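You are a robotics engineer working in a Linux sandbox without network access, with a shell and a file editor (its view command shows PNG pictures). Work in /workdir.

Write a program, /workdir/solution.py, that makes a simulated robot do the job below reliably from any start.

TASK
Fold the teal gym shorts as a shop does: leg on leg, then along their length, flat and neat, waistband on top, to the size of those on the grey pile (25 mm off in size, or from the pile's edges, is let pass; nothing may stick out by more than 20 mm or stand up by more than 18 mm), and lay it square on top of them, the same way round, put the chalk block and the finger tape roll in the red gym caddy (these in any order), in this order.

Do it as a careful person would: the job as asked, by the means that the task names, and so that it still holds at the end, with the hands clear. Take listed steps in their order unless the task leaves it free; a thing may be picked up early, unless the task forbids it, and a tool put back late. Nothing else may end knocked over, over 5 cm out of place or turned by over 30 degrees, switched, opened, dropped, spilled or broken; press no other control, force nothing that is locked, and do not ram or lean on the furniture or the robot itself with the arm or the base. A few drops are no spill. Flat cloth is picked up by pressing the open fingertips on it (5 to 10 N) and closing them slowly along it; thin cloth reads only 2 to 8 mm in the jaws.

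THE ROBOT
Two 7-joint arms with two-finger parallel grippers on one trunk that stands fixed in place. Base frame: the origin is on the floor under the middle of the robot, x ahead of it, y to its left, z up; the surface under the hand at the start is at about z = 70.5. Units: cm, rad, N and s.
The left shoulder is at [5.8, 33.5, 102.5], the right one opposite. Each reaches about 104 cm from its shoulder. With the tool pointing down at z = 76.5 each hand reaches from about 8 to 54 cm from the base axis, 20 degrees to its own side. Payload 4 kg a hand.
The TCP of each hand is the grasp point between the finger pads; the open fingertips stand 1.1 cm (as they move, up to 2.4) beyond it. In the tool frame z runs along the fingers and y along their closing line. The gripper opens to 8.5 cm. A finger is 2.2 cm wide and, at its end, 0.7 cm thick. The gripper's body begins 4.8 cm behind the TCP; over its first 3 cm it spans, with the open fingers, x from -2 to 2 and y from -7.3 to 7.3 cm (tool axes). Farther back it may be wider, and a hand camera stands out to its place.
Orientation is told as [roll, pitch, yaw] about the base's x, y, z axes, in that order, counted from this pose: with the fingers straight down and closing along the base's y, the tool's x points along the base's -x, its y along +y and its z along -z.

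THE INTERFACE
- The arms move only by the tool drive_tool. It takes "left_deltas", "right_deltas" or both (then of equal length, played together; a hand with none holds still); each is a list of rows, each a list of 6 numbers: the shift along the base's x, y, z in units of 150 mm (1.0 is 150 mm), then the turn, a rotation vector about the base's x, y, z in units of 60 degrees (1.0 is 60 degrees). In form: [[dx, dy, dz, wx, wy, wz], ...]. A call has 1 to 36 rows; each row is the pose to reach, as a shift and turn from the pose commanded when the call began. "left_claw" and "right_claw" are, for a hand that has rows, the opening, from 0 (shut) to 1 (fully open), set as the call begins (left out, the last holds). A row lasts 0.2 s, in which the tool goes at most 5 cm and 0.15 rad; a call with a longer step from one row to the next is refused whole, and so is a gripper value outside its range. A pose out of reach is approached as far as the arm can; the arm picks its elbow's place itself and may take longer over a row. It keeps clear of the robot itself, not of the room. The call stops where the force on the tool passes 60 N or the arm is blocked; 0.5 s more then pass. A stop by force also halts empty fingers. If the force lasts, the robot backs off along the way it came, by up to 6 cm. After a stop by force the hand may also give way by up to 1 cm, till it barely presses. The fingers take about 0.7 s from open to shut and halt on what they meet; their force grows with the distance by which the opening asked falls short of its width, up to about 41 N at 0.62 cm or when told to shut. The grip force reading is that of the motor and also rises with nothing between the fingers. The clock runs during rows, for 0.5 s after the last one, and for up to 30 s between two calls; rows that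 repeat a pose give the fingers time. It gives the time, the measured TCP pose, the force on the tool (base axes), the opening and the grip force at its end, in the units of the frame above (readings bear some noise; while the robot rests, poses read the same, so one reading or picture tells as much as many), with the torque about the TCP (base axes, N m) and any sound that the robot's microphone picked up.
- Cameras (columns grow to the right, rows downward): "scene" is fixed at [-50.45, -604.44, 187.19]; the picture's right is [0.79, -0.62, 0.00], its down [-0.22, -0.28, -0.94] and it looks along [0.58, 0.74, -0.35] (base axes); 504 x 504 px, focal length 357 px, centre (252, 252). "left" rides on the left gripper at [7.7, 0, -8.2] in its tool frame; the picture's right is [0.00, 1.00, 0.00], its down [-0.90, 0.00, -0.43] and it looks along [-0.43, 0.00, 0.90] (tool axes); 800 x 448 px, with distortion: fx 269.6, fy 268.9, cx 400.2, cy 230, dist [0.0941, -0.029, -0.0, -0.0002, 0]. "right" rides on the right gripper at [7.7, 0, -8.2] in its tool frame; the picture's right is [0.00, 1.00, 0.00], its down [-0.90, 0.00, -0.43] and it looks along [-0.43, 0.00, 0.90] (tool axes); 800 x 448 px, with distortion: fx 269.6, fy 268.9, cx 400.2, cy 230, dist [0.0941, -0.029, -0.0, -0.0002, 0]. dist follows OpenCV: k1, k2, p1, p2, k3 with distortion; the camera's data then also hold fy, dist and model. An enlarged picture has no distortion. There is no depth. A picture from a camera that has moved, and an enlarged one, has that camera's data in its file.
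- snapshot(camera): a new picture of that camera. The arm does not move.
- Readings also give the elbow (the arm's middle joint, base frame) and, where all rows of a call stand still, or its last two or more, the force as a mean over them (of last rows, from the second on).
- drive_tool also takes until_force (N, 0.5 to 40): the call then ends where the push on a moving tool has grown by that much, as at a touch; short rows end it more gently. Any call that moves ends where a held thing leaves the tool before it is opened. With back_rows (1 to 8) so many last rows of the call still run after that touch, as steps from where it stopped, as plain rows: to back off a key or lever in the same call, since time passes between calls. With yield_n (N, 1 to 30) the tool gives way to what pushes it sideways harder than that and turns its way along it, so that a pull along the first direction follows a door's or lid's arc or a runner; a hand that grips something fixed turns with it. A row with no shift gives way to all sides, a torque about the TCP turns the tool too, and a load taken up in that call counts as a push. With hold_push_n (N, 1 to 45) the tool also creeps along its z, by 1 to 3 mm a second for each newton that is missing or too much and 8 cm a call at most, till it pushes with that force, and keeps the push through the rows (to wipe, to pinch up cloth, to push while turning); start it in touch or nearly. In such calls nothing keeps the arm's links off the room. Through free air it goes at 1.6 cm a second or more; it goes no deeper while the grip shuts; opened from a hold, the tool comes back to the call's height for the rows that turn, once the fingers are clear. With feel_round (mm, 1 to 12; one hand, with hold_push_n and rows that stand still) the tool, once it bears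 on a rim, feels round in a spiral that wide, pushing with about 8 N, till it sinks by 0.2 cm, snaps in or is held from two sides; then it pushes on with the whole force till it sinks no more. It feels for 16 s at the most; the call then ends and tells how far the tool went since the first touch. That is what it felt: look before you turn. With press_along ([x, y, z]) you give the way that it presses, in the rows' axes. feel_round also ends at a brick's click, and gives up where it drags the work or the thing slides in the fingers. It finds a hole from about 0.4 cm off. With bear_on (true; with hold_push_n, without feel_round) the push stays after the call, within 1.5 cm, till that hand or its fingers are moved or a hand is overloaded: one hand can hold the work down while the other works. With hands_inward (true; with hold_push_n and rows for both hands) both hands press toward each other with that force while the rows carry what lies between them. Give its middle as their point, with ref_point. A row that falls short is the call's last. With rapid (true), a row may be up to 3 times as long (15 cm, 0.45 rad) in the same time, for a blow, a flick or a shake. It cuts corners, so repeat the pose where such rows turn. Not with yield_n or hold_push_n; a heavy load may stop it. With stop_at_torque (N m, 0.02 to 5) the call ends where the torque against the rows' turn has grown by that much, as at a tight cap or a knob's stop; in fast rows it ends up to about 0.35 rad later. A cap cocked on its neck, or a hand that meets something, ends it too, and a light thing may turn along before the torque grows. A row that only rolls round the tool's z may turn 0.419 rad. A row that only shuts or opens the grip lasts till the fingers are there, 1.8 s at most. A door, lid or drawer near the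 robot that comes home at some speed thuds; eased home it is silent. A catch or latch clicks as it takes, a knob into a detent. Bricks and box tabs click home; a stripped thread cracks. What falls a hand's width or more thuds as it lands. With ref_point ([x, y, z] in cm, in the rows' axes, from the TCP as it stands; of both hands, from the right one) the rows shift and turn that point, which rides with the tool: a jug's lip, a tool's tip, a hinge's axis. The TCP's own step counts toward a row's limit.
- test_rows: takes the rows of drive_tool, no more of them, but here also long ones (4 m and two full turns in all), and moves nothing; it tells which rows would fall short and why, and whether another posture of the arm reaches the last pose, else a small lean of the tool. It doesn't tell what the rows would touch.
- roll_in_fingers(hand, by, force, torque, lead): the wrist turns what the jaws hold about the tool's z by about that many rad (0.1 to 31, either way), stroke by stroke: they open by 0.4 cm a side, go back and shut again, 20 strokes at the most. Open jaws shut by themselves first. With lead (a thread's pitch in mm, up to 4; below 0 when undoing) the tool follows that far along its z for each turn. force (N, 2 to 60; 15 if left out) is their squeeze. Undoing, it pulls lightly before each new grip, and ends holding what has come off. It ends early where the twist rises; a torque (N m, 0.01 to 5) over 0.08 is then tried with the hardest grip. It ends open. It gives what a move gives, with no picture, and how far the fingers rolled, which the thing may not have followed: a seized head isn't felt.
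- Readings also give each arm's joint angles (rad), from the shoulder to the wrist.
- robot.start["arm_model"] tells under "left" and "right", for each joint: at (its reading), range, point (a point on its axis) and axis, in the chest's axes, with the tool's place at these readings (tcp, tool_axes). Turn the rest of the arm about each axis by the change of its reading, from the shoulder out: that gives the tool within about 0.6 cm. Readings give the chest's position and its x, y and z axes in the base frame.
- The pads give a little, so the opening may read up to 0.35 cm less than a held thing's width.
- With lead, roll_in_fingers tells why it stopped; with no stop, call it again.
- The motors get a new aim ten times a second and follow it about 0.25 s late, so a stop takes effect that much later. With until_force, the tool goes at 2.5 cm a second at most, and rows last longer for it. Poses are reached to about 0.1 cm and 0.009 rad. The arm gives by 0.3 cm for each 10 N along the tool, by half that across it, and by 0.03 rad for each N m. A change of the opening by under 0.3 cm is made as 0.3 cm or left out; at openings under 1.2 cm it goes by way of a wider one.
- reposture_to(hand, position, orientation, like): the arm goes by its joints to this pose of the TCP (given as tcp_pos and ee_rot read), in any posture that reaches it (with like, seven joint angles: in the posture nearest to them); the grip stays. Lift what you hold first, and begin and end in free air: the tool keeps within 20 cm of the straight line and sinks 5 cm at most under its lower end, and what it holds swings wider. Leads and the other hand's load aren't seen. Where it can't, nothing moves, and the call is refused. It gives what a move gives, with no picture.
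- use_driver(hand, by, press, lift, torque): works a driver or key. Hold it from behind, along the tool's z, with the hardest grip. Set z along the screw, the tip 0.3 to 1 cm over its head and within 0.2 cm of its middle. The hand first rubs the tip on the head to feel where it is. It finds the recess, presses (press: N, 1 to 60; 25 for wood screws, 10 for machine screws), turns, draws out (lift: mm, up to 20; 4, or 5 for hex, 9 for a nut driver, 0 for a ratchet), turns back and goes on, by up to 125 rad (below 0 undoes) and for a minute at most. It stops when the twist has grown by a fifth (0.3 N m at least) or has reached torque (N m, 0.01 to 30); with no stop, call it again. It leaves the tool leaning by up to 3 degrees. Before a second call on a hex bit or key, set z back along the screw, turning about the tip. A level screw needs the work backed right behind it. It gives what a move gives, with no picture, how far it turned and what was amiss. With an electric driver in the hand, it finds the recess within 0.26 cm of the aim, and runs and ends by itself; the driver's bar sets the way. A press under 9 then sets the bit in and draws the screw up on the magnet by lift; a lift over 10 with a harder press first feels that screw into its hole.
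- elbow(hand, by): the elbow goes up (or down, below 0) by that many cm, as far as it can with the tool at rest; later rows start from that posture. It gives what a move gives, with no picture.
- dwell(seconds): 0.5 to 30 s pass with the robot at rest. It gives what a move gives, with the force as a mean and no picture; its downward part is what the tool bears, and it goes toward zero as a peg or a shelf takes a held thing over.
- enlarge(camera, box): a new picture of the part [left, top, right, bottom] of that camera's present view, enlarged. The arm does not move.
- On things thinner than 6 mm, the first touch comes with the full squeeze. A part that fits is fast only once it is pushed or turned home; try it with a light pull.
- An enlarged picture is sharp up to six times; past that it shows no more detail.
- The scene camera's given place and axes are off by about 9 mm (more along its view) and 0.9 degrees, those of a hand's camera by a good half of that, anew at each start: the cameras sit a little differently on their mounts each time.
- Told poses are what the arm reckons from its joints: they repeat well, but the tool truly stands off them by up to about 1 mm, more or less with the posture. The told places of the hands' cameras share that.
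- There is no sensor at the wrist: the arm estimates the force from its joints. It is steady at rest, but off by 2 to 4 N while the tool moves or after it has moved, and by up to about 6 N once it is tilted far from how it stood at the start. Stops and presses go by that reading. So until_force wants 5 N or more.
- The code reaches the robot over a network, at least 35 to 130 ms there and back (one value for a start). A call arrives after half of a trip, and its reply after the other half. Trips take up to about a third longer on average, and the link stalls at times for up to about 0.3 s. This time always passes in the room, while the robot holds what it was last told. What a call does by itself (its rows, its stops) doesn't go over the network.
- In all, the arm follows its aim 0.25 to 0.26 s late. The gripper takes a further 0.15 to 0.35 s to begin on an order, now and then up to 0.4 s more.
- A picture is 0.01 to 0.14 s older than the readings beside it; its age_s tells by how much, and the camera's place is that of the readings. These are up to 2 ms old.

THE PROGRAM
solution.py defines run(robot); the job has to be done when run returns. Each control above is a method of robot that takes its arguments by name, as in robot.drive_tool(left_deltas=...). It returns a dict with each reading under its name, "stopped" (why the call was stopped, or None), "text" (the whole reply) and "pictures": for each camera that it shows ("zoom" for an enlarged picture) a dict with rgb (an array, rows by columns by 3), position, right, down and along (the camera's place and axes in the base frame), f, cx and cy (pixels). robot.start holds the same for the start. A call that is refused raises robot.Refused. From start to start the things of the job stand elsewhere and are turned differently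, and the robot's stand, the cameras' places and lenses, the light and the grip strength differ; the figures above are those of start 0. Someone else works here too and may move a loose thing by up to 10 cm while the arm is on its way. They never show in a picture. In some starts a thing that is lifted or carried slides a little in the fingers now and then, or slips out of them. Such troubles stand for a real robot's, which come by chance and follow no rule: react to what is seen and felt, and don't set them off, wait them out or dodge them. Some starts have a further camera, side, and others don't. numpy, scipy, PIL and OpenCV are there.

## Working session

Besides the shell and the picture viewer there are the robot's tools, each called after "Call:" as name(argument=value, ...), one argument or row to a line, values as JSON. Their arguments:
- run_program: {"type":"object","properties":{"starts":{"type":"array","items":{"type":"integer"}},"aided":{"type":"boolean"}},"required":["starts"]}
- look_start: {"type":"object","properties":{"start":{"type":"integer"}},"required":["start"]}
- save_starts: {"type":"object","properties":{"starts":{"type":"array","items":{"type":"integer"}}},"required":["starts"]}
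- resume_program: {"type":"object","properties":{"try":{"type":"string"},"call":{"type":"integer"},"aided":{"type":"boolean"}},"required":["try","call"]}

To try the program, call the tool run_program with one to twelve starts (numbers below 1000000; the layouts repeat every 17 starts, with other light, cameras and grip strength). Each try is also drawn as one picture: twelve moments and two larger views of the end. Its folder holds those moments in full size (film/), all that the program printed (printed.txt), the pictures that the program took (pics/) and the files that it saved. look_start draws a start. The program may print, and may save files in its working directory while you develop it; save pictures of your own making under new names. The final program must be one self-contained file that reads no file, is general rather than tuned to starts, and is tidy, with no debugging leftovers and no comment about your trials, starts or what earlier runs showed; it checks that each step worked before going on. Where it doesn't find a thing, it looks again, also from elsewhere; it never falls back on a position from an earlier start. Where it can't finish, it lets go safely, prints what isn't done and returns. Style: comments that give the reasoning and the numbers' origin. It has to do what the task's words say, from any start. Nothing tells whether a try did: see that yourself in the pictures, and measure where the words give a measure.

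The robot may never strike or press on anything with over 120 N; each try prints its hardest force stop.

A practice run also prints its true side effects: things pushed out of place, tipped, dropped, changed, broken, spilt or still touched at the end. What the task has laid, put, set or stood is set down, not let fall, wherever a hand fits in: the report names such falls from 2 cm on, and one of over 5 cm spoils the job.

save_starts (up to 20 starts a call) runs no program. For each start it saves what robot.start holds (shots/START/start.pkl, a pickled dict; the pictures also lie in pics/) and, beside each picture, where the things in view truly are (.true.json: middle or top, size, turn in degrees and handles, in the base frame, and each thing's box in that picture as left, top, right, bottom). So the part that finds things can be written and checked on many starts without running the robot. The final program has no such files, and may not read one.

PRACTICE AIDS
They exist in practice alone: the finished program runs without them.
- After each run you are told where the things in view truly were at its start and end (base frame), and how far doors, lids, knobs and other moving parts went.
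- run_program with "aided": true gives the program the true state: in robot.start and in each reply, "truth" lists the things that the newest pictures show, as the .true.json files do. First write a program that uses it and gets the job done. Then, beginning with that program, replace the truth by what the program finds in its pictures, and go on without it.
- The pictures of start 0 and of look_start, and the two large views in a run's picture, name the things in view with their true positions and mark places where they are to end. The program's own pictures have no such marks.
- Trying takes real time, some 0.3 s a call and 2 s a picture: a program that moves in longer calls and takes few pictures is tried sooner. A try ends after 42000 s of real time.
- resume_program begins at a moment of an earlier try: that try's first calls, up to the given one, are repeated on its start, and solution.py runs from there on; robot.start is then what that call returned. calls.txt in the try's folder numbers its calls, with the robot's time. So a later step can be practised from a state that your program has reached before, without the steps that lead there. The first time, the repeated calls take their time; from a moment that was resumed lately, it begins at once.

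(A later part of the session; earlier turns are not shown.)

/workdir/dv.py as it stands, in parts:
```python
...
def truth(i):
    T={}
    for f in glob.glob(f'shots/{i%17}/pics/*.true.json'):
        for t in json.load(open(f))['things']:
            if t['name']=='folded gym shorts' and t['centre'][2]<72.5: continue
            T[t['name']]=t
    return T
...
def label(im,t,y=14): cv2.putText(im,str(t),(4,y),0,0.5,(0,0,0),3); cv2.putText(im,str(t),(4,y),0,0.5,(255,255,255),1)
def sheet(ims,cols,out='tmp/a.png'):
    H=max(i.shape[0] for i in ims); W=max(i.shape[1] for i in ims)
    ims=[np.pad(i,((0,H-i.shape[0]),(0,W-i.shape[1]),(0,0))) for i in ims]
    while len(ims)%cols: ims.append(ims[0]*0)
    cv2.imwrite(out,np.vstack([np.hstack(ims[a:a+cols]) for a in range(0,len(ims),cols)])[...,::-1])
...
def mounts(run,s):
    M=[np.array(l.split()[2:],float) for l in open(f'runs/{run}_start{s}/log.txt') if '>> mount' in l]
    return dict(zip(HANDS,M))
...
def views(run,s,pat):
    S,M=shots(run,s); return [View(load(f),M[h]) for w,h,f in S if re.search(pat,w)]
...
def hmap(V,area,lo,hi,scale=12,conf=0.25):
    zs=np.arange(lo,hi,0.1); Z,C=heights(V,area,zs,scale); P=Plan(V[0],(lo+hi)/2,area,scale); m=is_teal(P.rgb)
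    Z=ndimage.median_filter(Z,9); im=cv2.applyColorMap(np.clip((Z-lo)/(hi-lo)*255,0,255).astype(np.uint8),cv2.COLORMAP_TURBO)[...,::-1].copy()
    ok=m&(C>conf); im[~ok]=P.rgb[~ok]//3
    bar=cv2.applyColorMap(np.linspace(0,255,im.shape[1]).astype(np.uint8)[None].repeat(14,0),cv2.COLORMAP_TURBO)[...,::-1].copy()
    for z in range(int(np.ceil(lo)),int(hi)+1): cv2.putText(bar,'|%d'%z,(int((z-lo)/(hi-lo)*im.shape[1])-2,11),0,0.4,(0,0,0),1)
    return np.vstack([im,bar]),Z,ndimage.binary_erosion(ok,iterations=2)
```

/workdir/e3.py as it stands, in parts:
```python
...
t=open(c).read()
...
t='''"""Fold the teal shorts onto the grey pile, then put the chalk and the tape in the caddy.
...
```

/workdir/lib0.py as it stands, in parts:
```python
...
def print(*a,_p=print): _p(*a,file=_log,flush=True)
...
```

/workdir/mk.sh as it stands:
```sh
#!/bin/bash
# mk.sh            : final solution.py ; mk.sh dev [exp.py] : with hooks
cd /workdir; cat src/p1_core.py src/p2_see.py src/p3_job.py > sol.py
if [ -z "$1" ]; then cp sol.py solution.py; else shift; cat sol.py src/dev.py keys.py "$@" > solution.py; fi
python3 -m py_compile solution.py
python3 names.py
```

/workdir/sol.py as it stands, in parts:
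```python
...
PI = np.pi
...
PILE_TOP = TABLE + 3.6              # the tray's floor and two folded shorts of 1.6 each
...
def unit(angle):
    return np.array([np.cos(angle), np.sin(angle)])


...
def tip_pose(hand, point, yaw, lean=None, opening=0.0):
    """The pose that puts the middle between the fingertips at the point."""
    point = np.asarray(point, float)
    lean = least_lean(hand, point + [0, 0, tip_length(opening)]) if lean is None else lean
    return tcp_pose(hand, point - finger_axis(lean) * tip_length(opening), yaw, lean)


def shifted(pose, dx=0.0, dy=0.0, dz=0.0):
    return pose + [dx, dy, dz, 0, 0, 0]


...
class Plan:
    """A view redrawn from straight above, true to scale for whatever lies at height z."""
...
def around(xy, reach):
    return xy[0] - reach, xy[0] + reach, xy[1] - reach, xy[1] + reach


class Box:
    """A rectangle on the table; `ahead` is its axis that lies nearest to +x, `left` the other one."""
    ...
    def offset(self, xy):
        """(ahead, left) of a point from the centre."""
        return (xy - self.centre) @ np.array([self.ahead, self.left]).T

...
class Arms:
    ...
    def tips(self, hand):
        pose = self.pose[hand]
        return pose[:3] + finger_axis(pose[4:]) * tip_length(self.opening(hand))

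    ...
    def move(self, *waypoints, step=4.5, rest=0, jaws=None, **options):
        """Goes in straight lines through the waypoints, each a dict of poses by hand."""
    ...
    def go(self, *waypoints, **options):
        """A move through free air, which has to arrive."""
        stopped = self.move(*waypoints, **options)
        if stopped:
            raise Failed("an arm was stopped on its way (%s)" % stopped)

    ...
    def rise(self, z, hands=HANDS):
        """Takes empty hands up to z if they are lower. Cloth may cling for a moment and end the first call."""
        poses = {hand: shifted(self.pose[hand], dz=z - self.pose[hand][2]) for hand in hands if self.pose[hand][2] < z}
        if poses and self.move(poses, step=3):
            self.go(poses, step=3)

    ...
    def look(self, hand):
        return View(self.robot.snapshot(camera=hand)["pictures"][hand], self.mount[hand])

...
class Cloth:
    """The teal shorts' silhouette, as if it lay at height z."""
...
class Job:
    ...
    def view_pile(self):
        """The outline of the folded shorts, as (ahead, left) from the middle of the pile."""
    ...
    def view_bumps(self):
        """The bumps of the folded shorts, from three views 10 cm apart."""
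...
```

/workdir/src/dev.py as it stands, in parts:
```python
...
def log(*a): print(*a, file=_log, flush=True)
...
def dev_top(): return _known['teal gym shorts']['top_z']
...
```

View /workdir/tmp/a1.png

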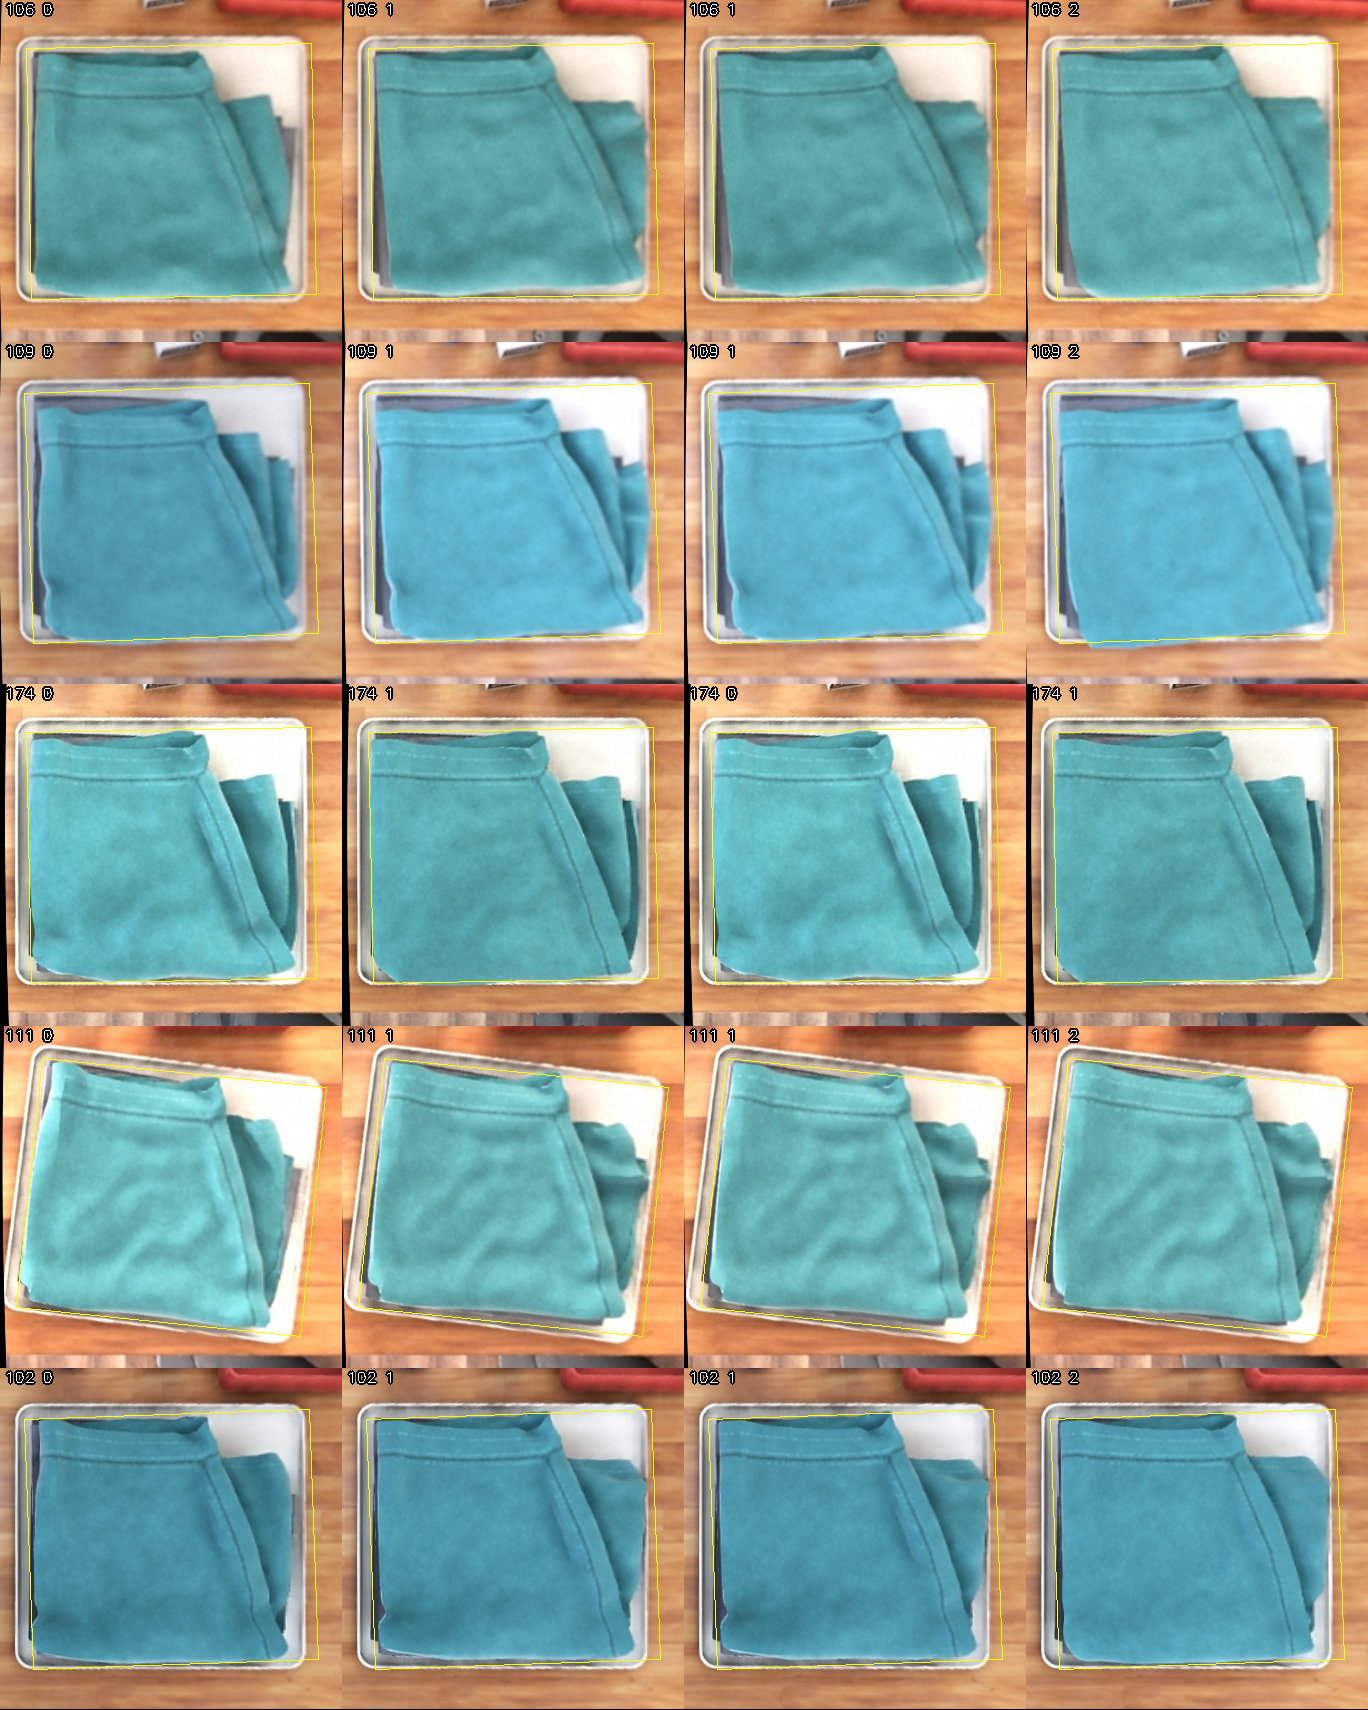

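View /workdir/tmp/a2.png

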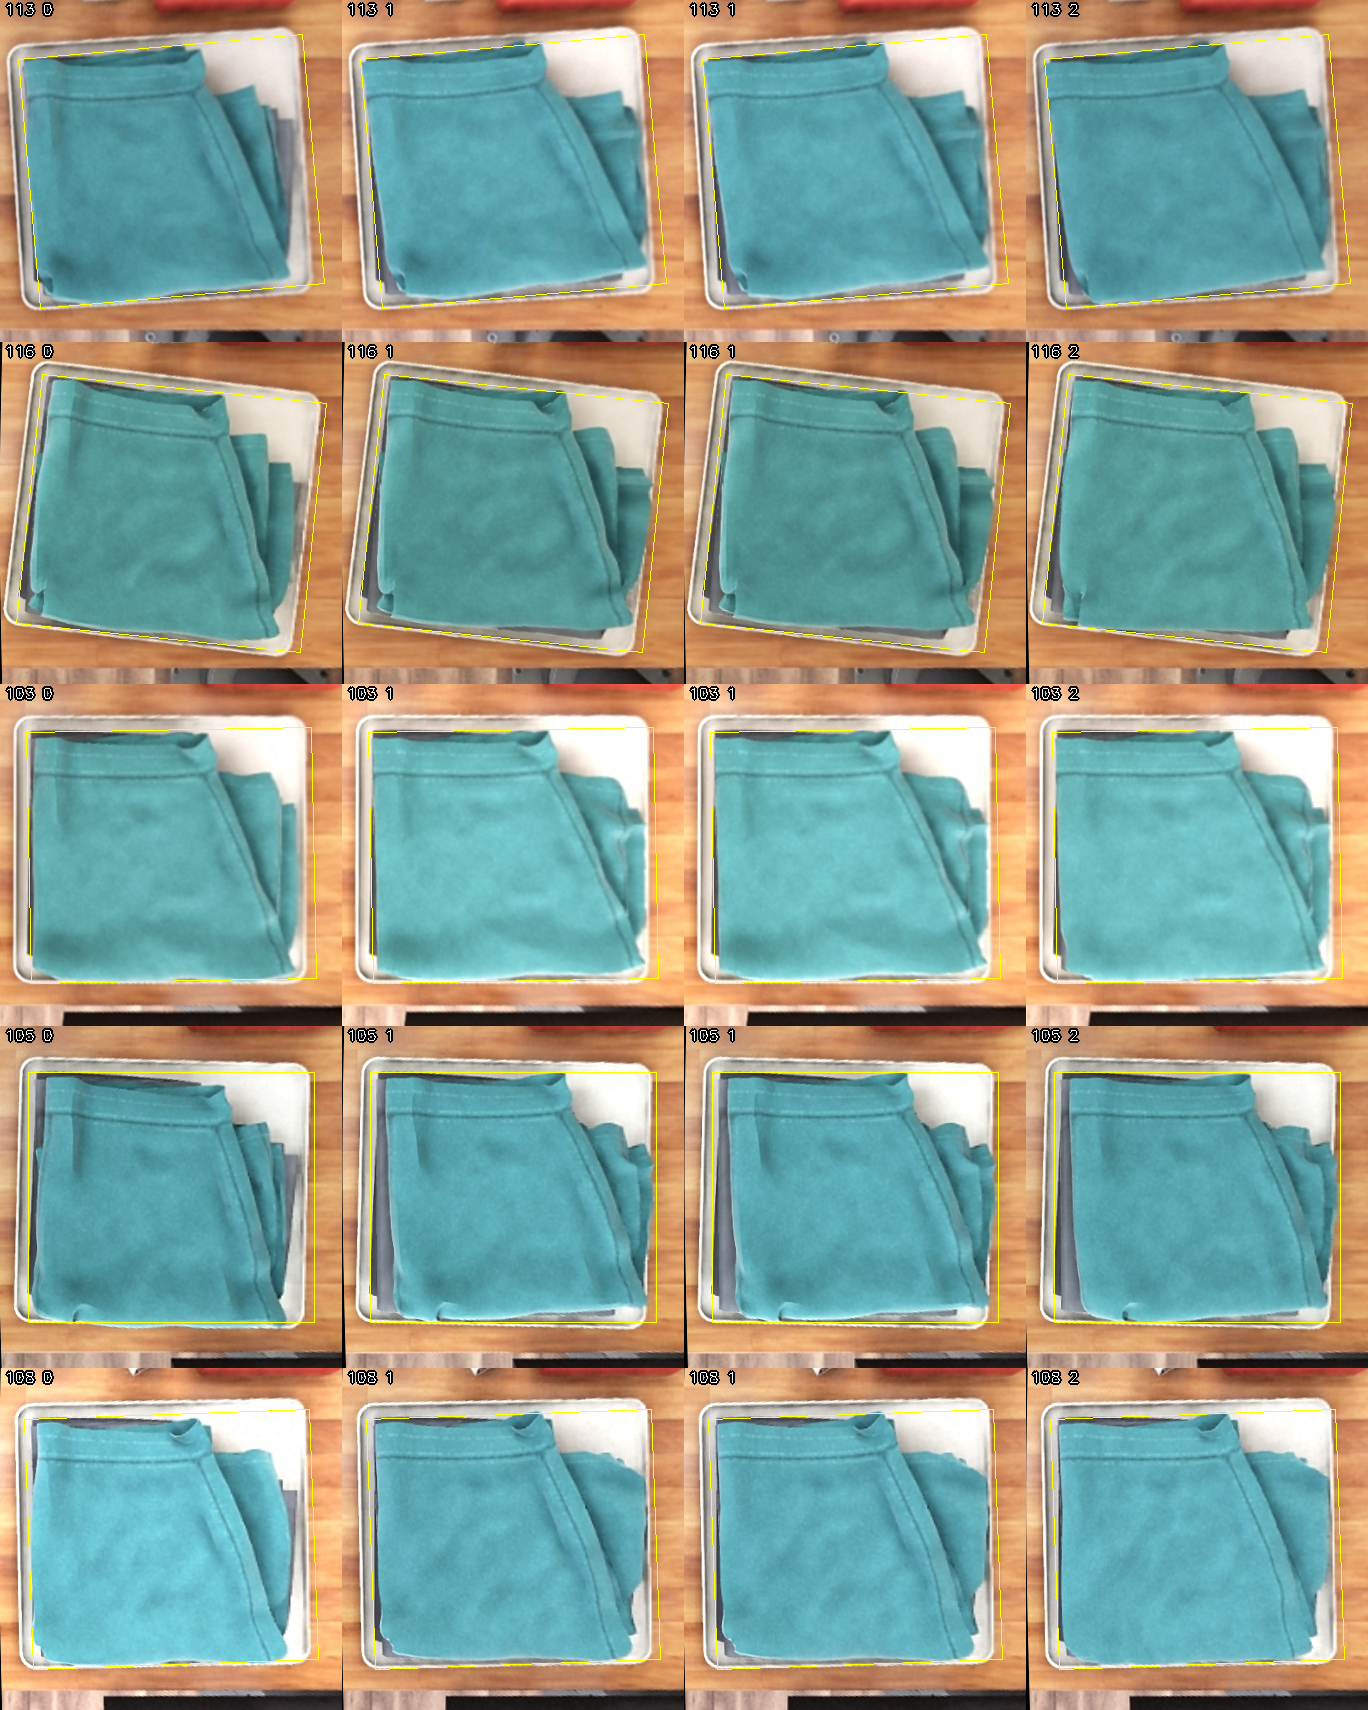

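```bash
cd /workdir && for s in 105 106 108 174; do grep -E "^== view_pile" runs/026_start$s/log.txt; done; python3 - <<'E'
from dv import *
T=truth(105)
for k in ('teal gym shorts','folded gym shorts','linen tray'): print(T[k])
E
grep -n -A14 "tug_legs" runs/026_start105/log.txt | cut -c1-260 | head -30; grep -B3 -A6 "STOP stopped in row 14" runs/026_start103/log.txt | cut -c1-260 | tail -24
```

```text
== view_pile [[43.5,36.5,74.3],[46.0,38.3,75.6],[50.1,43.6,74.8],[48.9,44.3,76.3]] [51.0,61.1,76.2] 0.29 79.0 [[26.1,62.4,76.9],[24.6,36.5,76.8],[46.3,37.0,74.9],[51.1,61.3,75.3]]
== view_pile [[43.5,33.9,74.3],[45.8,35.7,74.9],[50.8,43.6,74.2],[50.3,44.3,75.8]] [51.1,61.3,75.4] 0.29 78.6 [[51.2,61.7,74.6],[25.9,60.1,76.2],[26.3,34.3,75.9],[43.9,32.5,74.2]]
== view_pile [[43.7,34.0,74.3],[45.6,35.7,75.1],[50.8,43.5,74.2],[50.3,44.0,75.5]] [51.1,61.4,75.4] 0.29 77.6 [[51.2,61.7,74.4],[25.5,59.8,74.6],[26.0,34.2,75.0],[44.1,32.5,74.2]]
== view_pile [[51.7,33.8,74.3],[55.8,33.4,74.5],[61.3,40.4,74.9],[59.0,42.4,76.4]] [60.6,58.1,75.7] 0.29 78.7 [[60.6,58.1,75.7],[35.6,57.9,77.4],[35.4,31.4,77.4],[56.1,32.8,75.7]]
== view_pile [[52.0,33.9,74.3],[55.7,30.5,73.9],[62.2,40.7,74.6],[59.9,42.5,76.3]] [60.6,58.8,75.1] 0.3 78.7 [[60.6,58.8,75.1],[35.5,56.5,77.6],[36.6,30.2,77.5],[55.2,29.7,74.6]]
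== view_pile [[52.0,33.8,74.3],[56.4,30.7,73.9],[62.2,40.5,74.5],[59.9,42.3,76.1]] [60.7,58.9,74.9] 0.31 77.2 [[60.7,58.9,74.9],[34.3,55.5,74.7],[35.6,30.5,76.2],[55.9,29.8,74.5]]
== view_pile [[41.8,28.1,74.3],[47.2,28.0,74.6],[49.9,34.4,75.3],[48.6,38.4,76.6]] [50.3,53.1,74.9] 0.29 78.6 [[50.2,53.6,75.7],[25.1,52.6,77.1],[24.8,27.4,77.0],[46.9,26.9,73.5]]
== view_pile [[41.9,28.2,74.2],[46.6,26.2,73.0],[50.7,34.5,75.0],[49.3,38.3,76.5]] [50.3,53.2,74.5] 0.3 78.8 [[50.3,54.1,74.8],[25.6,52.0,76.2],[25.0,27.1,76.9],[46.4,25.2,72.1]]
== view_pile [[41.8,28.1,74.2],[46.7,26.4,73.0],[50.7,34.2,74.8],[49.3,37.9,76.3]] [50.3,53.1,74.5] 0.3 77.4 [[50.3,54.1,74.7],[25.0,52.3,76.2],[24.7,27.1,75.5],[46.5,25.3,72.2]]
== view_pile [[53.8,31.3,74.3],[56.6,32.6,75.8],[61.6,40.8,74.5],[59.3,42.5,76.5]] [60.4,58.7,74.9] 0.29 78.6 [[60.4,58.7,74.9],[36.6,57.9,77.4],[36.3,31.0,77.6],[56.4,32.1,74.4]]
== view_pile [[53.9,31.3,74.3],[56.2,31.9,75.3],[61.7,40.7,74.4],[59.3,42.5,76.1]] [60.4,58.9,74.6] 0.31 77.3 [[60.3,59.1,75.6],[35.6,58.3,75.9],[35.5,31.4,77.2],[56.2,31.9,75.3]]
{'name': 'teal gym shorts', 'centre': [45.5, 2.7, 74.0], 'corners': [[50.4, 14.8, 70.7], [37.6, 14.6, 70.9], [41.5, -8.8, 70.6], [54.5, -4.2, 74.8]], 'top_z': 82.7, 'own_corners': [[50.4, 1.6, 70.6], [49.9, 13.4, 70.6], [38.8, 14.6, 71.0], [36.5, -0.2, 70.7]], 'lies_open': 0.18, 'neck': [43.4, 10.4, 70.6], 'box': [-24, -6, 233, 210]}
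{'name': 'folded gym shorts', 'centre': [37.8, 47.5, 73.3], 'size': [31.7, 27.8, 1.6], 'yaw': -90.0, 'tilt': 0, 'foot_top_z': [72.5, 74.1], 'box': [361, -8, 697, 177]}
{'name': 'linen tray', 'centre': [38.2, 48.0, 71.1], 'size': [35.0, 32.0, 1.2], 'yaw': -92.0, 'tilt': 0, 'foot_top_z': [70.5, 71.7], 'box': [342, -8, 707, 196]}
94:67 drive tug_legs:992<neaten:1020 t=144 L[49.8 56.6 85. ] w6.05 g0 F[-1 -1 2] q[-0.8 0.7 -0.5 1.6 0.4 0.9 0.2] R[40.8 30.4 90. ] w8.51 g0 F[ 2 0 -1] q[ 1. 0.9 -0. 1. -0.2 1. 0.6]
95:68 drive tug_legs:994<neaten:1020 t=146 L[49.8 56.7 77.1] w6.05 g0 F[ 3 -1 2] q[-0.8 0.8 -0.5 1.7 0.5 0.8 0.1]
96:69 drive tug_legs:995<neaten:1020 t=147 L[49.8 56.7 76.5] w6.08 g2 F[-1 -1 9] q[-0.8 0.9 -0.5 1.7 0.5 0.8 0.1]
97:70 drive pinch:724<tug_legs:997 t=149 R[41. 35.4 84.2] w4.03 g0 F[ 2 1 -2] q[ 1. 1.1 -0. 0.8 -0.2 1. 0.6]
98:71 drive pinch:725<tug_legs:997 t=152 R[40.9 35.5 77.2] w4.03 g0 F[ 1 -1 0] q[ 1. 1.2 0. 0.8 -0.2 0.8 0.6]
99:72 drive pinch:727<tug_legs:997 t=154 R[41. 35.6 76.8] w4.09 g0 F[ 0 -3 7] q[ 1. 1.2 -0. 0.8 -0.2 0.8 0.6]
100:73 drive pinch:728<tug_legs:997 t=156 R[40.8 35.9 77. ] w0.59 g20 F[-3 -1 8] q[ 1. 1.2 -0. 0.8 -0.2 0.8 0.6]
101:74 drive tug_legs:998<neaten:1020 t=158 R[40.7 32.9 77.1] w0.36 g32 F[1 4 1] q[ 1. 1.1 -0. 1. -0.2 0.7 0.7]
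102:75 drive tug_legs:1001<neaten:1020 t=160 R[40.8 32.6 76.8] w3.95 g0 F[1 2 1] q[ 1. 1.1 -0. 1. -0.2 0.8 0.7]
103-76 drive view_pile:700<neaten:1021 t=161 L[49.8 56.7 83.1] w5.88 g0 F[ 0 -1 -1] q[-0.8 0.8 -0.5 1.6 0.4 0.9 0.2] R[40.8 32.7 83.9] w3.95 g0 F[ 1 0 -1] q[ 1. 1. -0. 0.9 -0.2 0.9 0.6] STOP stopped in row 4 (left hand): the held thing left the tool; the comma
104-77 drive view_pile:700<neaten:1021 t=162 L[49.8 56.7 86.2] w5.85 g0 F[ 0 -2 1] q[-0.8 0.7 -0.5 1.6 0.4 1. 0.2] R[40.8 32.6 86. ] w3.95 g0 F[ 2 0 -3] q[ 1. 1. -0. 0.9 -0.2 0.9 0.6]
105-78 drive view_pile:701<neaten:1021 t=165 L[ 41.9 48.4 109.9] w5.88 g0 F[ 2 -2 1] q[-0.6 0.2 -0.3 1.5 0. 1.5 -1.2] R[ 45. 0.4 105.2] w3.95 g0 F[2 2 0] q[ 0.7 0.5 0.1 1.2 -0. 1.5 0.9]
106-79 drive view_pile:703<neaten:1021 t=166 L[ 41.9 48.4 109.9] w8.51 g0 F[ 2 -2 1] q[-0.6 0.2 -0.3 1.5 0. 1.5 -1.2] R[ 45. 0.5 105.1] w8.51 g0 F[ 2 2 -1] q[ 0.7 0.5 0.1 1.2 -0. 1.5 0.9]
107-80 snaps-l view_pile:704<neaten:1021
108-PACKET near/right [-13.92 -16.02] far/left [14.08 14.07] size [28.   30.09] pile [27.55 30.35] top 78.6
109-== view_pile [[43.5,33.9,74.3],[45.8,35.7,74.9],[50.8,43.6,74.2],[50.3,44.3,75.8]] [51.1,61.3,75.4] 0.29 78.6 [[51.2,61.7,74.6],[25.9,60.1,76.2],[26.3,34.3,75.9],[43.9,32.5,74.2]]
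110-81 drive pat:1008<neaten:1030 t=170 L[27.7 58.7 80.5] w3.05 g0 F[ 2 -2 2] q[-1.1 0.5 -0.3 2.2 0.4 0.5 0.6]
111-82 drive pat:1009<neaten:1030 t=172 L[27.8 58.9 77.5] w2.97 g0 F[ 0 -1 4] q[-1.1 0.6 -0.3 2.2 0.4 0.4 0.5] STOP stopped in row 8 (left hand): the force on the tool changed by as much
112-83 drive pat:1010<neaten:1030 t=173 L[27.7 58.8 82.9] w2.97 g0 F[ 1 -1 2] q[-1.2 0.5 -0.4 2.2 0.3 0.6 0.6]
113-84 snaps-l neaten:1030<dev_main:1329
114-PAT [-10.4  10.4] 77.8
115-85 drive pat:1008<neaten:1030 t=175 L[26.9 51.4 80.5] w2.97 g0 F[1 0 4] q[-1. 0.5 -0.4 2.2 0.3 0.6 0.4]
116-86 drive pat:1009<neaten:1030 t=178 L[27. 51.4 77.4] w2.97 g0 F[ 2 -1 8] q[-0.9 0.6 -0.3 2.2 0.3 0.5 0.4] STOP stopped in row 8 (left hand): the force on the tool changed by as much
152 snaps-l search:650<stow:1139
  >> find_chalk Box([67.05 33.51] [5.07 5.  ] -14.0)
--
162 drive put:1105<stow:1152 t=283 L[62.1 17.1 79.8] w4.99 g36 F[0 1 1] q[ 0. 1. -0.5 1.3 0.5 1. 1. ]
163 snaps-r see_caddy:1051<put:1098
  >> find_caddy Box([61.72 20.99] [11.8 18.2] 0.0)
164 drive put:1107<stow:1152 t=287 L[61.8 17.2 73.8] w4.99 g36 F[ 1 -1 0] q[ 0. 1. -0.5 1.3 0.6 0.9 0.9] STOP stopped in row 14 (left hand): the force on the tool changed by as muc
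165 drive put:1111<stow:1152 t=288 L[61.8 17.2 73.8] w6.00 g0 F[ 0 -2 0] q[ 0. 1. -0.5 1.3 0.6 0.9 0.9]
166 drive put:1112<stow:1152 t=290 L[61.8 17.1 82.8] w6.00 g0 F[ 1 1 -2] q[-0. 0.9 -0.6 1.3 0.5 1.1 1. ]
167 drive stow:1137<dev_main:1329 t=292 L[ 57.6 28.7 104. ] w8.49 g0 F[-2 -1 0] q[-0.3 0.6 -0.7 1.2 0.4 1.5 1.2] R[ 49.7 -3. 106. ] w8.51 g0 F[ 1 0 -1] q[ 0.2 0.6 -0.8 1.1 0.4 1.6 2.1]
168 snaps-r see_caddy:1051<stow:1139
  >> find_caddy Box([62.11 20.95] [12.25 18.34] -1.4)
169 snaps-l search:650<stow:1139
--
182 drive put:1105<stow:1152 t=309 L[62.1 24.8 79.8] w4.97 g36 F[1 0 0] q[-0.1 0.9 -0.5 1.4 0.5 1. 1.1]
183 snaps-r see_caddy:1051<put:1098
  >> find_caddy Box([62. 21.] [11.92 18.23] -1.7)
184 drive put:1107<stow:1152 t=313 L[62.2 24.7 73.8] w4.97 g36 F[ 1 -3 2] q[-0.1 1. -0.5 1.4 0.6 0.9 1.1] STOP stopped in row 14 (left hand): the force on the tool changed by as muc
185 drive put:1111<stow:1152 t=314 L[62.2 24.7 73.8] w5.96 g0 F[ 1 -3 2] q[-0.1 1. -0.5 1.4 0.6 0.9 1.1]
186 drive put:1112<stow:1152 t=316 L[62. 24.7 82.9] w5.96 g0 F[ 2 -2 0] q[-0.1 0.9 -0.6 1.3 0.5 1.1 1.1]
187 drive stow:1137<dev_main:1329 t=317 L[ 58. 28.8 104. ] w8.51 g0 F[-2 -1 1] q[-0.2 0.6 -0.6 1.2 0.3 1.5 1.2] R[ 50. -3. 106.] w8.51 g0 F[ 2 0 -1] q[ 0.2 0.7 -0.8 1.1 0.4 1.6 2.1]
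188 snaps-r see_caddy:1051<stow:1139
  >> find_caddy Box([62.1 20.9] [12.2 18.2] 0.0)
189 snaps-l search:650<stow:1139
```

```bash
cd /workdir && grep -h "^real" runs/026_start*/log.txt | tr '\n' ' '; nproc; sed -n '/def tug_legs/,/def pat/p' src_v5/p3_job.py; grep -n "STOP" runs/026_start103/log.txt | grep -E "pick" | cut -c1-250; grep -B8 -A5 -E "pick.*STOP" runs/026_start103/log.txt | cut -c1-220
cat > t29.py <<'E'
from dv import *
import sys
run=sys.argv[1]
def ang(o,sel,ax):
    p=o[sel]; return np.degrees(np.arctan(np.polyfit(p[:,1-ax],p[:,ax],1)[0]))
for s in sys.argv[2:]:
    T=truth(int(s)); t=T['folded gym shorts']; p=np.array(t['centre'][:2])
    V=views(run,s,'snaps view_pile')
    b=Box([p+[1,1],p-[1,1]],0.); b.turn=np.radians(t['yaw']+90); b.ahead,b.left=unit(b.turn),unit(b.turn+PI/2); b.centre=p
    for k in range(len(V)):
        o=b.offset(Cloth(V[k],PILE_TOP+1,around(p,35),scale=8).outline)
        m=Box(o)
        L=[o[np.abs(o[:,0]-a)<1,1].max() for a in (-10,0,10)]
        N=[o[np.abs(o[:,1]-a)<1,0].min() for a in (10,0,-10)]
        F=[o[np.abs(o[:,1]-a)<1,0].max() for a in (12,0)]
        R=[o[np.abs(o[:,0]-a)<1,1].min() for a in (-11,-4,3)]
        print(s,k,'ptp',np.ptp(o,axis=0),'minrect',m.size,'%5.1f'%np.degrees(m.turn),'L',np.round(L,1),'N',np.round(N,1),'F',np.round(F,1),'R',np.round(R,1))
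E
python3 t29.py 026 106 109 174 111 102 113 116 103 105 108
```

```text
real 5842 real 6016 real 5922 real 6209 real 5640 real 5897 real 5618 real 5827 real 5787 real 5066 2
    def tug_legs(self, outline, by):
        """The left hand holds the waist down; the right one draws the legs out by their hems beside it."""
        arms, pile = self.arms, self.pile
        ahead = outline[np.argmax(outline @ [0.4, -1]), 0] - 2.5
        hems = pile.at(ahead, outline[np.abs(outline[:, 0] - ahead) < 1, 1].min() + 1.5)
        # A lean about the closing line keeps both fingertips on the cloth.
        lean = pile.left * max(least_lean("right", [*hems, PILE_TOP + 5], pile.left) @ pile.left, 0.2)
        waist = tip_pose("left", [*pile.at(outline[:, 0].max() - 3.5, 8), PILE_TOP + 1],
                         1.5 * PI + pile.turn, -0.3 * pile.left)
        arms.go({"left": shifted(waist, dz=8),
                 "right": tcp_pose("right", [*hems - 6 * pile.left, 90], pile.turn - PI / 2, lean)}, jaws={"left": 0})
        arms.move({"left": waist})
        arms.set_jaws({"left": 0}, rows=4, hold_push_n=10, press_along=[0, 0, -1], bear_on=True)
        try:
            self.pinch({"right": (hems, pile.turn - PI / 2, 4, lean)}, PILE_TOP)
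            arms.move({"right": shifted(arms.pose["right"], *(-by * pile.left), 0.7)}, step=0.7, rest=1)
        except Failed as why:
            print("The legs were not drawn out:", why)
        arms.set_jaws({"right": 4})

    def pat(self, xy, turn):
198:148 drive pick:1086<stow:1151 t=265 L[61.2 36.4 74.8] w7.57 g0 F[-2 1 3] q[-0.4 1. -0.6 1.4 0.6 0.9 1.4] STOP stopped in row 14 (left hand): the force on the tool changed by as muc
  >> find_tape Box([60.82 45.96] [4.7 5.8] 0.0)
144 drive search:649<stow:1144 t=259 L[61. 44.4 90. ] w8.51 g0 F[1 0 0] q[-0.5 0.8 -0.6 1.3 0.5 1.2 1.4]
145 snaps-l search:650<stow:1144
  >> find_chalk Box([61.13 36.44] [4.92 4.95] -14.0)
  >> closing_line (1, np.float64(-0.24497420182230134), np.float64(4.92348171893147))
146 drive pick:1081<stow:1151 t=262 L[61.2 36.4 79.9] w7.52 g0 F[1 1 1] q[-0.4 0.9 -0.6 1.4 0.6 1. 1.4]
147 snaps-l pick:1083<stow:1151
  >> find_chalk None
148 drive pick:1086<stow:1151 t=265 L[61.2 36.4 74.8] w7.57 g0 F[-2 1 3] q[-0.4 1. -0.6 1.4 0.6 0.9 1.4] STOP stopped in row 14 (left hand): the force on the tool changed by as muc
149 drive release_thing:1123<stow:1157 t=267 L[61.1 36.4 84. ] w7.52 g0 F[ 0 -2 1] q[-0.4 0.9 -0.6 1.4 0.6 1.1 1.5]
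150 drive stow:1137<dev_main:1329 t=268 L[ 58.1 28.8 104. ] w8.51 g0 F[ 0 -1 0] q[-0.3 0.6 -0.7 1.2 0.4 1.5 1.2] R[ 50.1 -2.9 106. ] w8.51 g0 F[1 0 0] q[ 0.2 0.7 -0.8 1. 0.4 1.6 2.1]
151 snaps-r see_caddy:1051<stow:1139
  >> find_caddy Box([62.12 21.39] [12.28 18.92] -1.7)
152 snaps-l search:650<stow:1139
106 0 ptp [27.41 28.44] minrect [27.19 28.4 ]  -0.6 L [15.3 15.3 14.8] N [-13.7 -13.8 -14. ] F [13.4 13. ] R [-12.7 -13.1 -12.5]
106 1 ptp [27.5  29.76] minrect [27.2  29.61]   2.2 L [13.9 14.7 15.1] N [-13.3 -13.  -12.9] F [13.4 13.7] R [-14.2 -14.6 -14.7]
106 2 ptp [27.89 29.7 ] minrect [27.69 29.44]   2.1 L [14.  14.8 15.1] N [-13.8 -13.8 -12.9] F [13.4 13.6] R [-13.2 -14.6 -14.4]
109 0 ptp [26.76 28.95] minrect [26.69 28.97]   0.6 L [14.6 14.9 14.6] N [-13.9 -14.  -14. ] F [12.3 12.5] R [-13.2 -13.9 -13.5]
109 1 ptp [26.62 30.04] minrect [26.38 29.9 ]   1.7 L [14.2 14.9 15. ] N [-13.7 -13.7 -13.5] F [12.2 12.6] R [-14.  -14.7 -14.9]
109 2 ptp [27.29 30.12] minrect [26.89 30.09]   2.2 L [14.3 14.9 15.1] N [-14.4 -14.  -13.3] F [12.1 12.6] R [-13.6 -14.8 -14.8]
174 0 ptp [27.76 29.82] minrect [27.67 29.83]   0.8 L [15.8 15.9 15.5] N [-13.5 -13.6 -13.5] F [13.4 13.7] R [-13.5 -13.9 -13.8]
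174 1 ptp [27.92 30.03] minrect [27.9  30.04]   0.2 L [15.9 16.  15.7] N [-14.1 -14.  -13.5] F [13.2 13.7] R [-13.2 -13.9 -13.8]
111 0 ptp [27.36 28.85] minrect [27.32 28.81]  -0.6 L [15.9 15.6 14.4] N [-13.5 -13.2 -13.5] F [13.6 13.2] R [-12.4 -13.  -12.9]
111 1 ptp [27.52 29.97] minrect [27.25 30.14]   1.1 L [15.3 15.3 15.1] N [-13.1 -12.7 -12.8] F [13.6 13.7] R [-13.5 -14.  -14.6]
111 2 ptp [27.43 30.05] minrect [27.17 30.22]   1.1 L [15.  15.4 15.2] N [-13.5 -12.8 -13. ] F [13.6 13.5] R [-12.8 -13.9 -14.6]
102 0 ptp [27.85 29.75] minrect [27.38 29.25]  -2.0 L [16.1 15.4 14.4] N [-13.3 -13.7 -14. ] F [13.8 13.4] R [-12.3 -13.3 -13.6]
102 1 ptp [27.73 30.44] minrect [27.63 30.  ]  -2.0 L [15.5 15.2 14.9] N [-12.8 -13.3 -13.6] F [13.8 13.7] R [-13.  -14.  -14.6]
102 2 ptp [27.87 30.32] minrect [27.94 29.94]  -1.4 L [15.5 15.2 14.9] N [-13.4 -13.8 -13.5] F [13.8 13.8] R [-12.5 -14.1 -14.6]
113 0 ptp [27.78 28.43] minrect [27.74 28.44]   0.2 L [16.  15.9 15.3] N [-13.9 -13.5 -13.1] F [13.7 13.6] R [-12.  -12.4 -11.9]
113 1 ptp [27.77 30.16] minrect [27.44 29.92]   2.0 L [14.9 15.4 15.6] N [-13.4 -12.9 -12.5] F [13.7 14.1] R [-13.8 -14.2 -14.4]
113 2 ptp [28.05 30.4 ] minrect [27.76 30.14]   2.2 L [14.9 15.6 15.9] N [-13.6 -13.5 -12.7] F [13.5 14.1] R [-13.2 -14.2 -14.4]
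116 0 ptp [27.22 29.33] minrect [27.34 29.18]   1.1 L [14.8 15.2 14.8] N [-13.4 -13.3 -13.1] F [13.6 13.3] R [-13.2 -13.8 -13.5]
116 1 ptp [27.24 30.45] minrect [26.87 30.35]   1.7 L [14.1 15.1 15.1] N [-13.1 -12.8 -12.1] F [13.6 13.7] R [-14.3 -14.7 -15. ]
116 2 ptp [27.67 30.53] minrect [27.45 30.45]   1.1 L [14.1 15.3 15.1] N [-13.8 -13.  -12.2] F [13.5 13.7] R [-13.8 -14.9 -15. ]
103 0 ptp [27.64 29.56] minrect [27.5  29.38]  -1.0 L [15.6 15.4 15.1] N [-13.7 -13.7 -13.9] F [13.5 13.6] R [-13.2 -13.9 -13.8]
103 1 ptp [27.39 30.06] minrect [27.33 30.07]   0.5 L [15.3 15.4 15.3] N [-13.6 -13.5 -13.3] F [13.4 13.7] R [-14.2 -14.4 -14.6]
103 2 ptp [27.41 30.09] minrect [27.37 30.12]   0.5 L [14.9 15.5 15.5] N [-13.6 -13.6 -13.3] F [13.4 13.7] R [-13.7 -14.6 -14.6]
105 0 ptp [27.75 28.5 ] minrect [27.57 28.47]  -1.8 L [15.6 15.  14.1] N [-13.8 -14.1 -14.2] F [13.5 12.5] R [-12.4 -12.9 -12.6]
105 1 ptp [27.5  29.62] minrect [27.22 29.52]   1.3 L [13.4 13.9 14.2] N [-13.6 -13.4 -12.6] F [13.5 13.2] R [-14.8 -15.  -15.4]
105 2 ptp [27.62 29.62] minrect [27.59 29.4 ]   2.0 L [13.2 13.9 14.2] N [-13.6 -13.6 -12.8] F [13.5 13.2] R [-14.4 -15.  -15.2]
108 0 ptp [27.61 29.24] minrect [27.37 28.88]  -2.0 L [15.9 15.5 14.6] N [-13.6 -13.5 -14. ] F [13.6 13.1] R [-12.4 -13.2 -13.1]
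108 1 ptp [27.78 30.14] minrect [27.5  30.13]  -2.0 L [15.2 15.2 15. ] N [-12.9 -13.2 -13.7] F [13.6 13.7] R [-13.1 -14.4 -14.8]
108 2 ptp [27.64 30.31] minrect [27.83 29.97]  -1.6 L [15.5 15.2 15. ] N [-13.6 -13.6 -13.7] F [13.6 13.7] R [-12.9 -14.4 -14.8]
```

```bash
cd /workdir && cat > t30.py <<'E'
from dv import *
import sys
run=sys.argv[1]; ims=[]
for s in sys.argv[2:]:
    T=truth(int(s)); t=T['folded gym shorts']; p=np.array(t['centre'][:2])
    V=views(run,s,'enlar view_bumps')[-3:][::-1]
    im,Z,ok=hmap(V,around(p,18),73.5,78.5,scale=10)
    top=[l for l in open(f'runs/{run}_start{s}/log.txt') if l.startswith('PACKET')][-1].split()[-1]
    label(im,'%s top %s med %.1f p99 %.1f'%(s,top,np.median(Z[ok]),np.percentile(Z[ok],99))); ims.append(im)
    P=Plan(V[0],76,around(p,18),10); ims.append(P.rgb)
sheet(ims,4)
E
python3 t30.py 026 103 105 108 174 106 111
```

```text
(no output)
```

View /workdir/tmp/a.png

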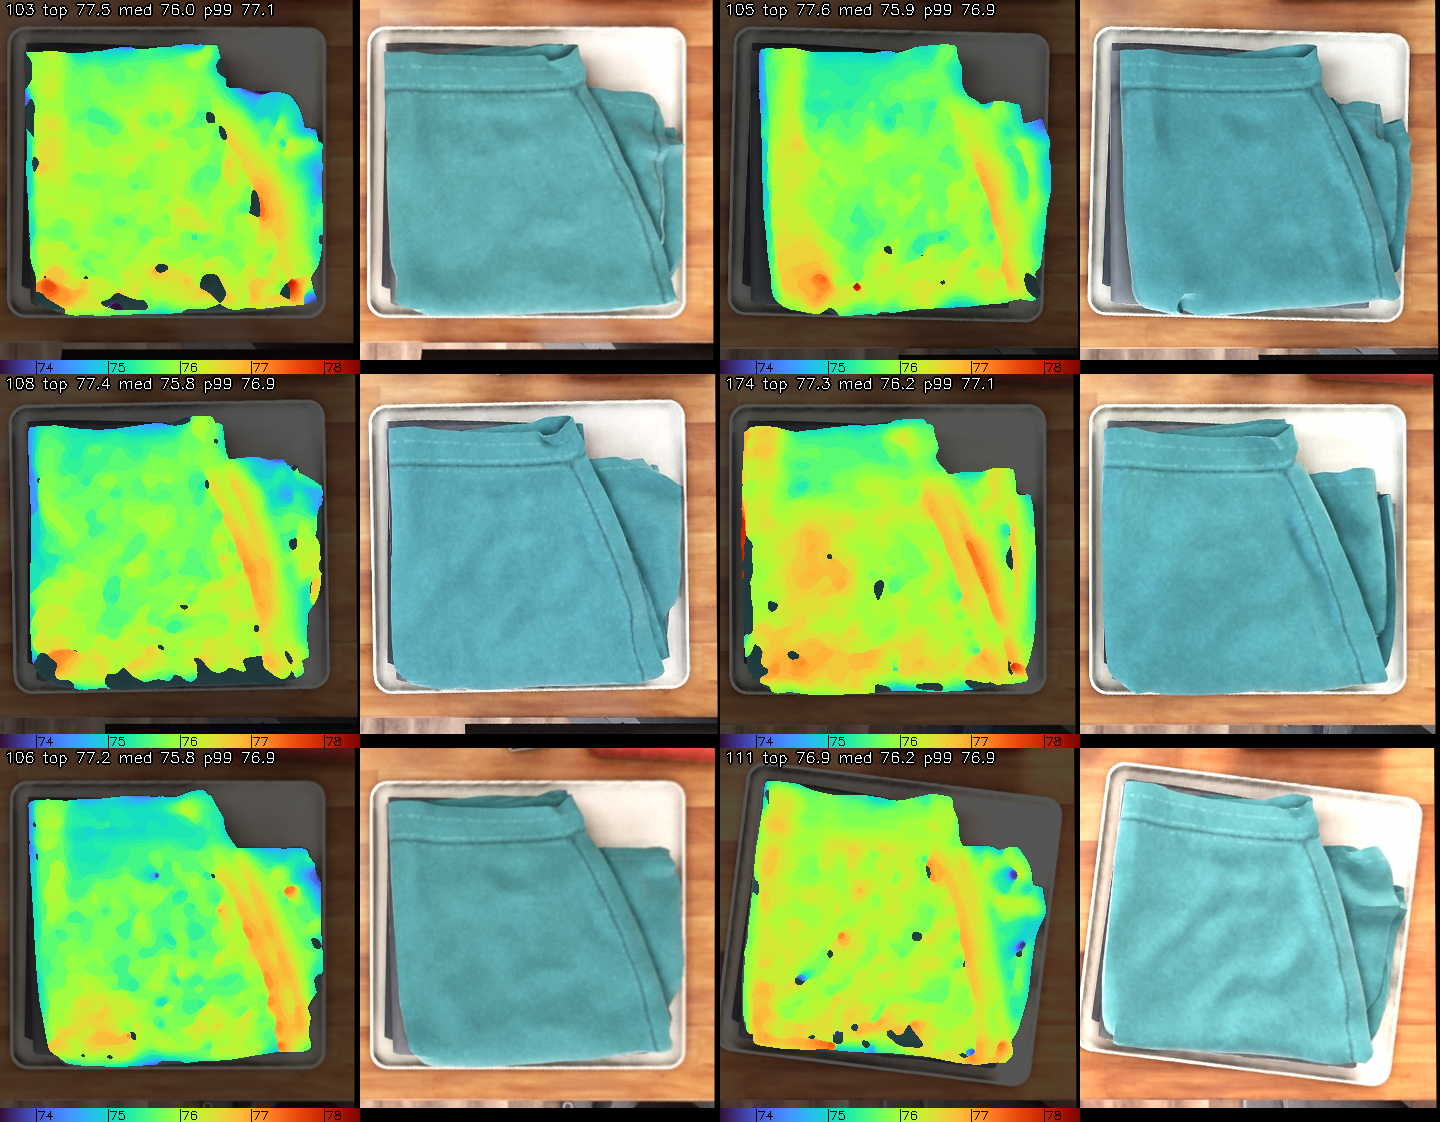

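```bash
cd /workdir && for s in 105 103 108; do grep -E "mount" runs/026_start$s/log.txt; grep -E "view_pile" runs/026_start$s/log.txt | tail -3 | cut -c1-100; done; sed -n 135,142p runs/026_start105/calls.txt | cut -c1-120
cat > x11.py <<'E'

MOUNTS=__M__
def dev_main(robot):
    job=Job(robot); arms=job.arms
    y=robot.start['left_tcp_pos'][1]
    K=min(MOUNTS,key=lambda k:abs(MOUNTS[k][0]-y)); _,m,c,turn=MOUNTS[K]; log('VAR',K)
    arms.mount['left']=np.array(m); job.pile=Box(np.array([[1,1],[-1,-1]])*1.,turn); job.pile.centre=np.array(c); job.pile.size=np.array([27.4,30.4]); job.lane=c[1]-47
    def pat(xy,turn,opening,force):
        down = tip_pose("left", [*xy, PILE_TOP -0.1], job.pile.turn + turn + PI / 2, None, opening)
        arms.go({"left": shifted(down, dz=6.5)}, {"left": shifted(down, dz=4)}, jaws={"left": opening})
        arms.move({"left": down}, step=0.5, until_force=force); z=arms.tips('left')[2]
        arms.rise(down[2] + 6.5, ["left"]); arms.look('left'); log('PAT',np.round(job.pile.offset(xy),1),'%.2f'%turn,opening,force,'z %.1f'%z,dev_top())
    o=job.view_pile(); B=Box(o)
    def at(a,i): return job.pile.at(*B.at(a-B.size[0]/2,B.size[1]/2-i))
    for force in (12,22):
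        for a,i,t in ((2.5,2.5,PI*.75),(2.5,5.5,PI/2),(5.5,2.5,PI),(8,23.3,PI+.3),(12,22,PI+.3),(3,26,PI/2)):
            pat(at(a,i),t,1.3,force)
        b=job.view_bumps(); log('BUMPS',[(round(h,1),np.round(job.pile.offset(xy)).tolist()) for h,xy in b])
    job.view_pile()
E
python3 - <<'E'
from dv import *
M={}
for s in (105,103,108):
    L=open(f'runs/026_start{s}/log.txt').read()
    b=re.findall(r'find_pile Box\(\[\s*([\d.]+)\s+([\d.]+)\s*\] \[.*?\] ([-\d.]+)',L)[-1]
    M[s]=(float(b[1])+0.3,mounts('026',s)['left'].tolist(),[float(b[0]),float(b[1])],float(np.radians(float(b[2]))))
t=open('x11.py').read().replace('__M__',repr(M)); open('x11.py','w').write(t); print(M)
E
./mk.sh dev x11.py
```

```text
  >> mount -0.6172 -0.2718 0.1791 0.0041 -0.0007 -0.0096
  >> mount 0.0448 0.1235 -0.6766 0.0018 0.0041 -0.0070
140 drive view_pile:703<neaten:1040 t=248 L[ 42. 48.4 110.1] w8.51 g0 F[0 0 1] q[-0.5 0.2 -0.1 1.5 0
141 snaps-l view_pile:704<neaten:1040
== view_pile [[43.7,34.0,74.3],[45.6,35.7,75.1],[50.8,43.5,74.2],[50.3,44.0,75.5]] [51.1,61.4,75.4] 
  >> mount -0.0246 0.0621 -1.1198 0.0006 -0.0095 -0.0054
  >> mount -0.3310 -0.6457 -0.5788 0.0029 -0.0046 -0.0014
138 drive view_pile:703<neaten:1040 t=250 L[ 42. 35. 110.] w8.51 g0 F[ 3 -1 0] q[-0.2 0.1 -0.1 1.6 0
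139 snaps-l view_pile:704<neaten:1040
== view_pile [[41.9,21.0,74.2],[45.7,22.0,74.2],[51.2,31.3,74.3],[49.2,32.3,76.1]] [50.1,49.6,75.1] 
  >> mount -0.2700 0.0907 0.1613 0.0099 -0.0054 -0.0028
  >> mount 0.0329 -0.0492 0.7528 -0.0050 0.0008 0.0008
140 drive view_pile:703<neaten:1040 t=247 L[ 42. 39.5 110. ] w8.50 g0 F[0 0 0] q[-0.2 0.1 0. 1.5 -0.
141 snaps-l view_pile:704<neaten:1040
== view_pile [[41.8,28.1,74.2],[46.7,26.4,73.0],[50.7,34.2,74.8],[49.3,37.9,76.3]] [50.3,53.1,74.5] 
135 243.1 s enlarge
136 244.5 s drive_tool
137 244.6 s snapshot
138 244.7 s enlarge
139 247.3 s drive_tool
140 248.1 s drive_tool
141 248.2 s snapshot
142 253.7 s drive_tool
{105: (48.379999999999995, [-0.6172, -0.2718, 0.1791, 0.0041, -0.0007, -0.0096], [37.73, 48.08], -0.03490658503988659), 103: (35.099999999999994, [-0.0246, 0.0621, -1.1198, 0.0006, -0.0095, -0.0054], [37.4, 34.8], 0.0), 108: (39.529999999999994, [-0.27, 0.0907, 0.1613, 0.0099, -0.0054, -0.0028], [37.39, 39.23], 0.008726646259971648)}
```

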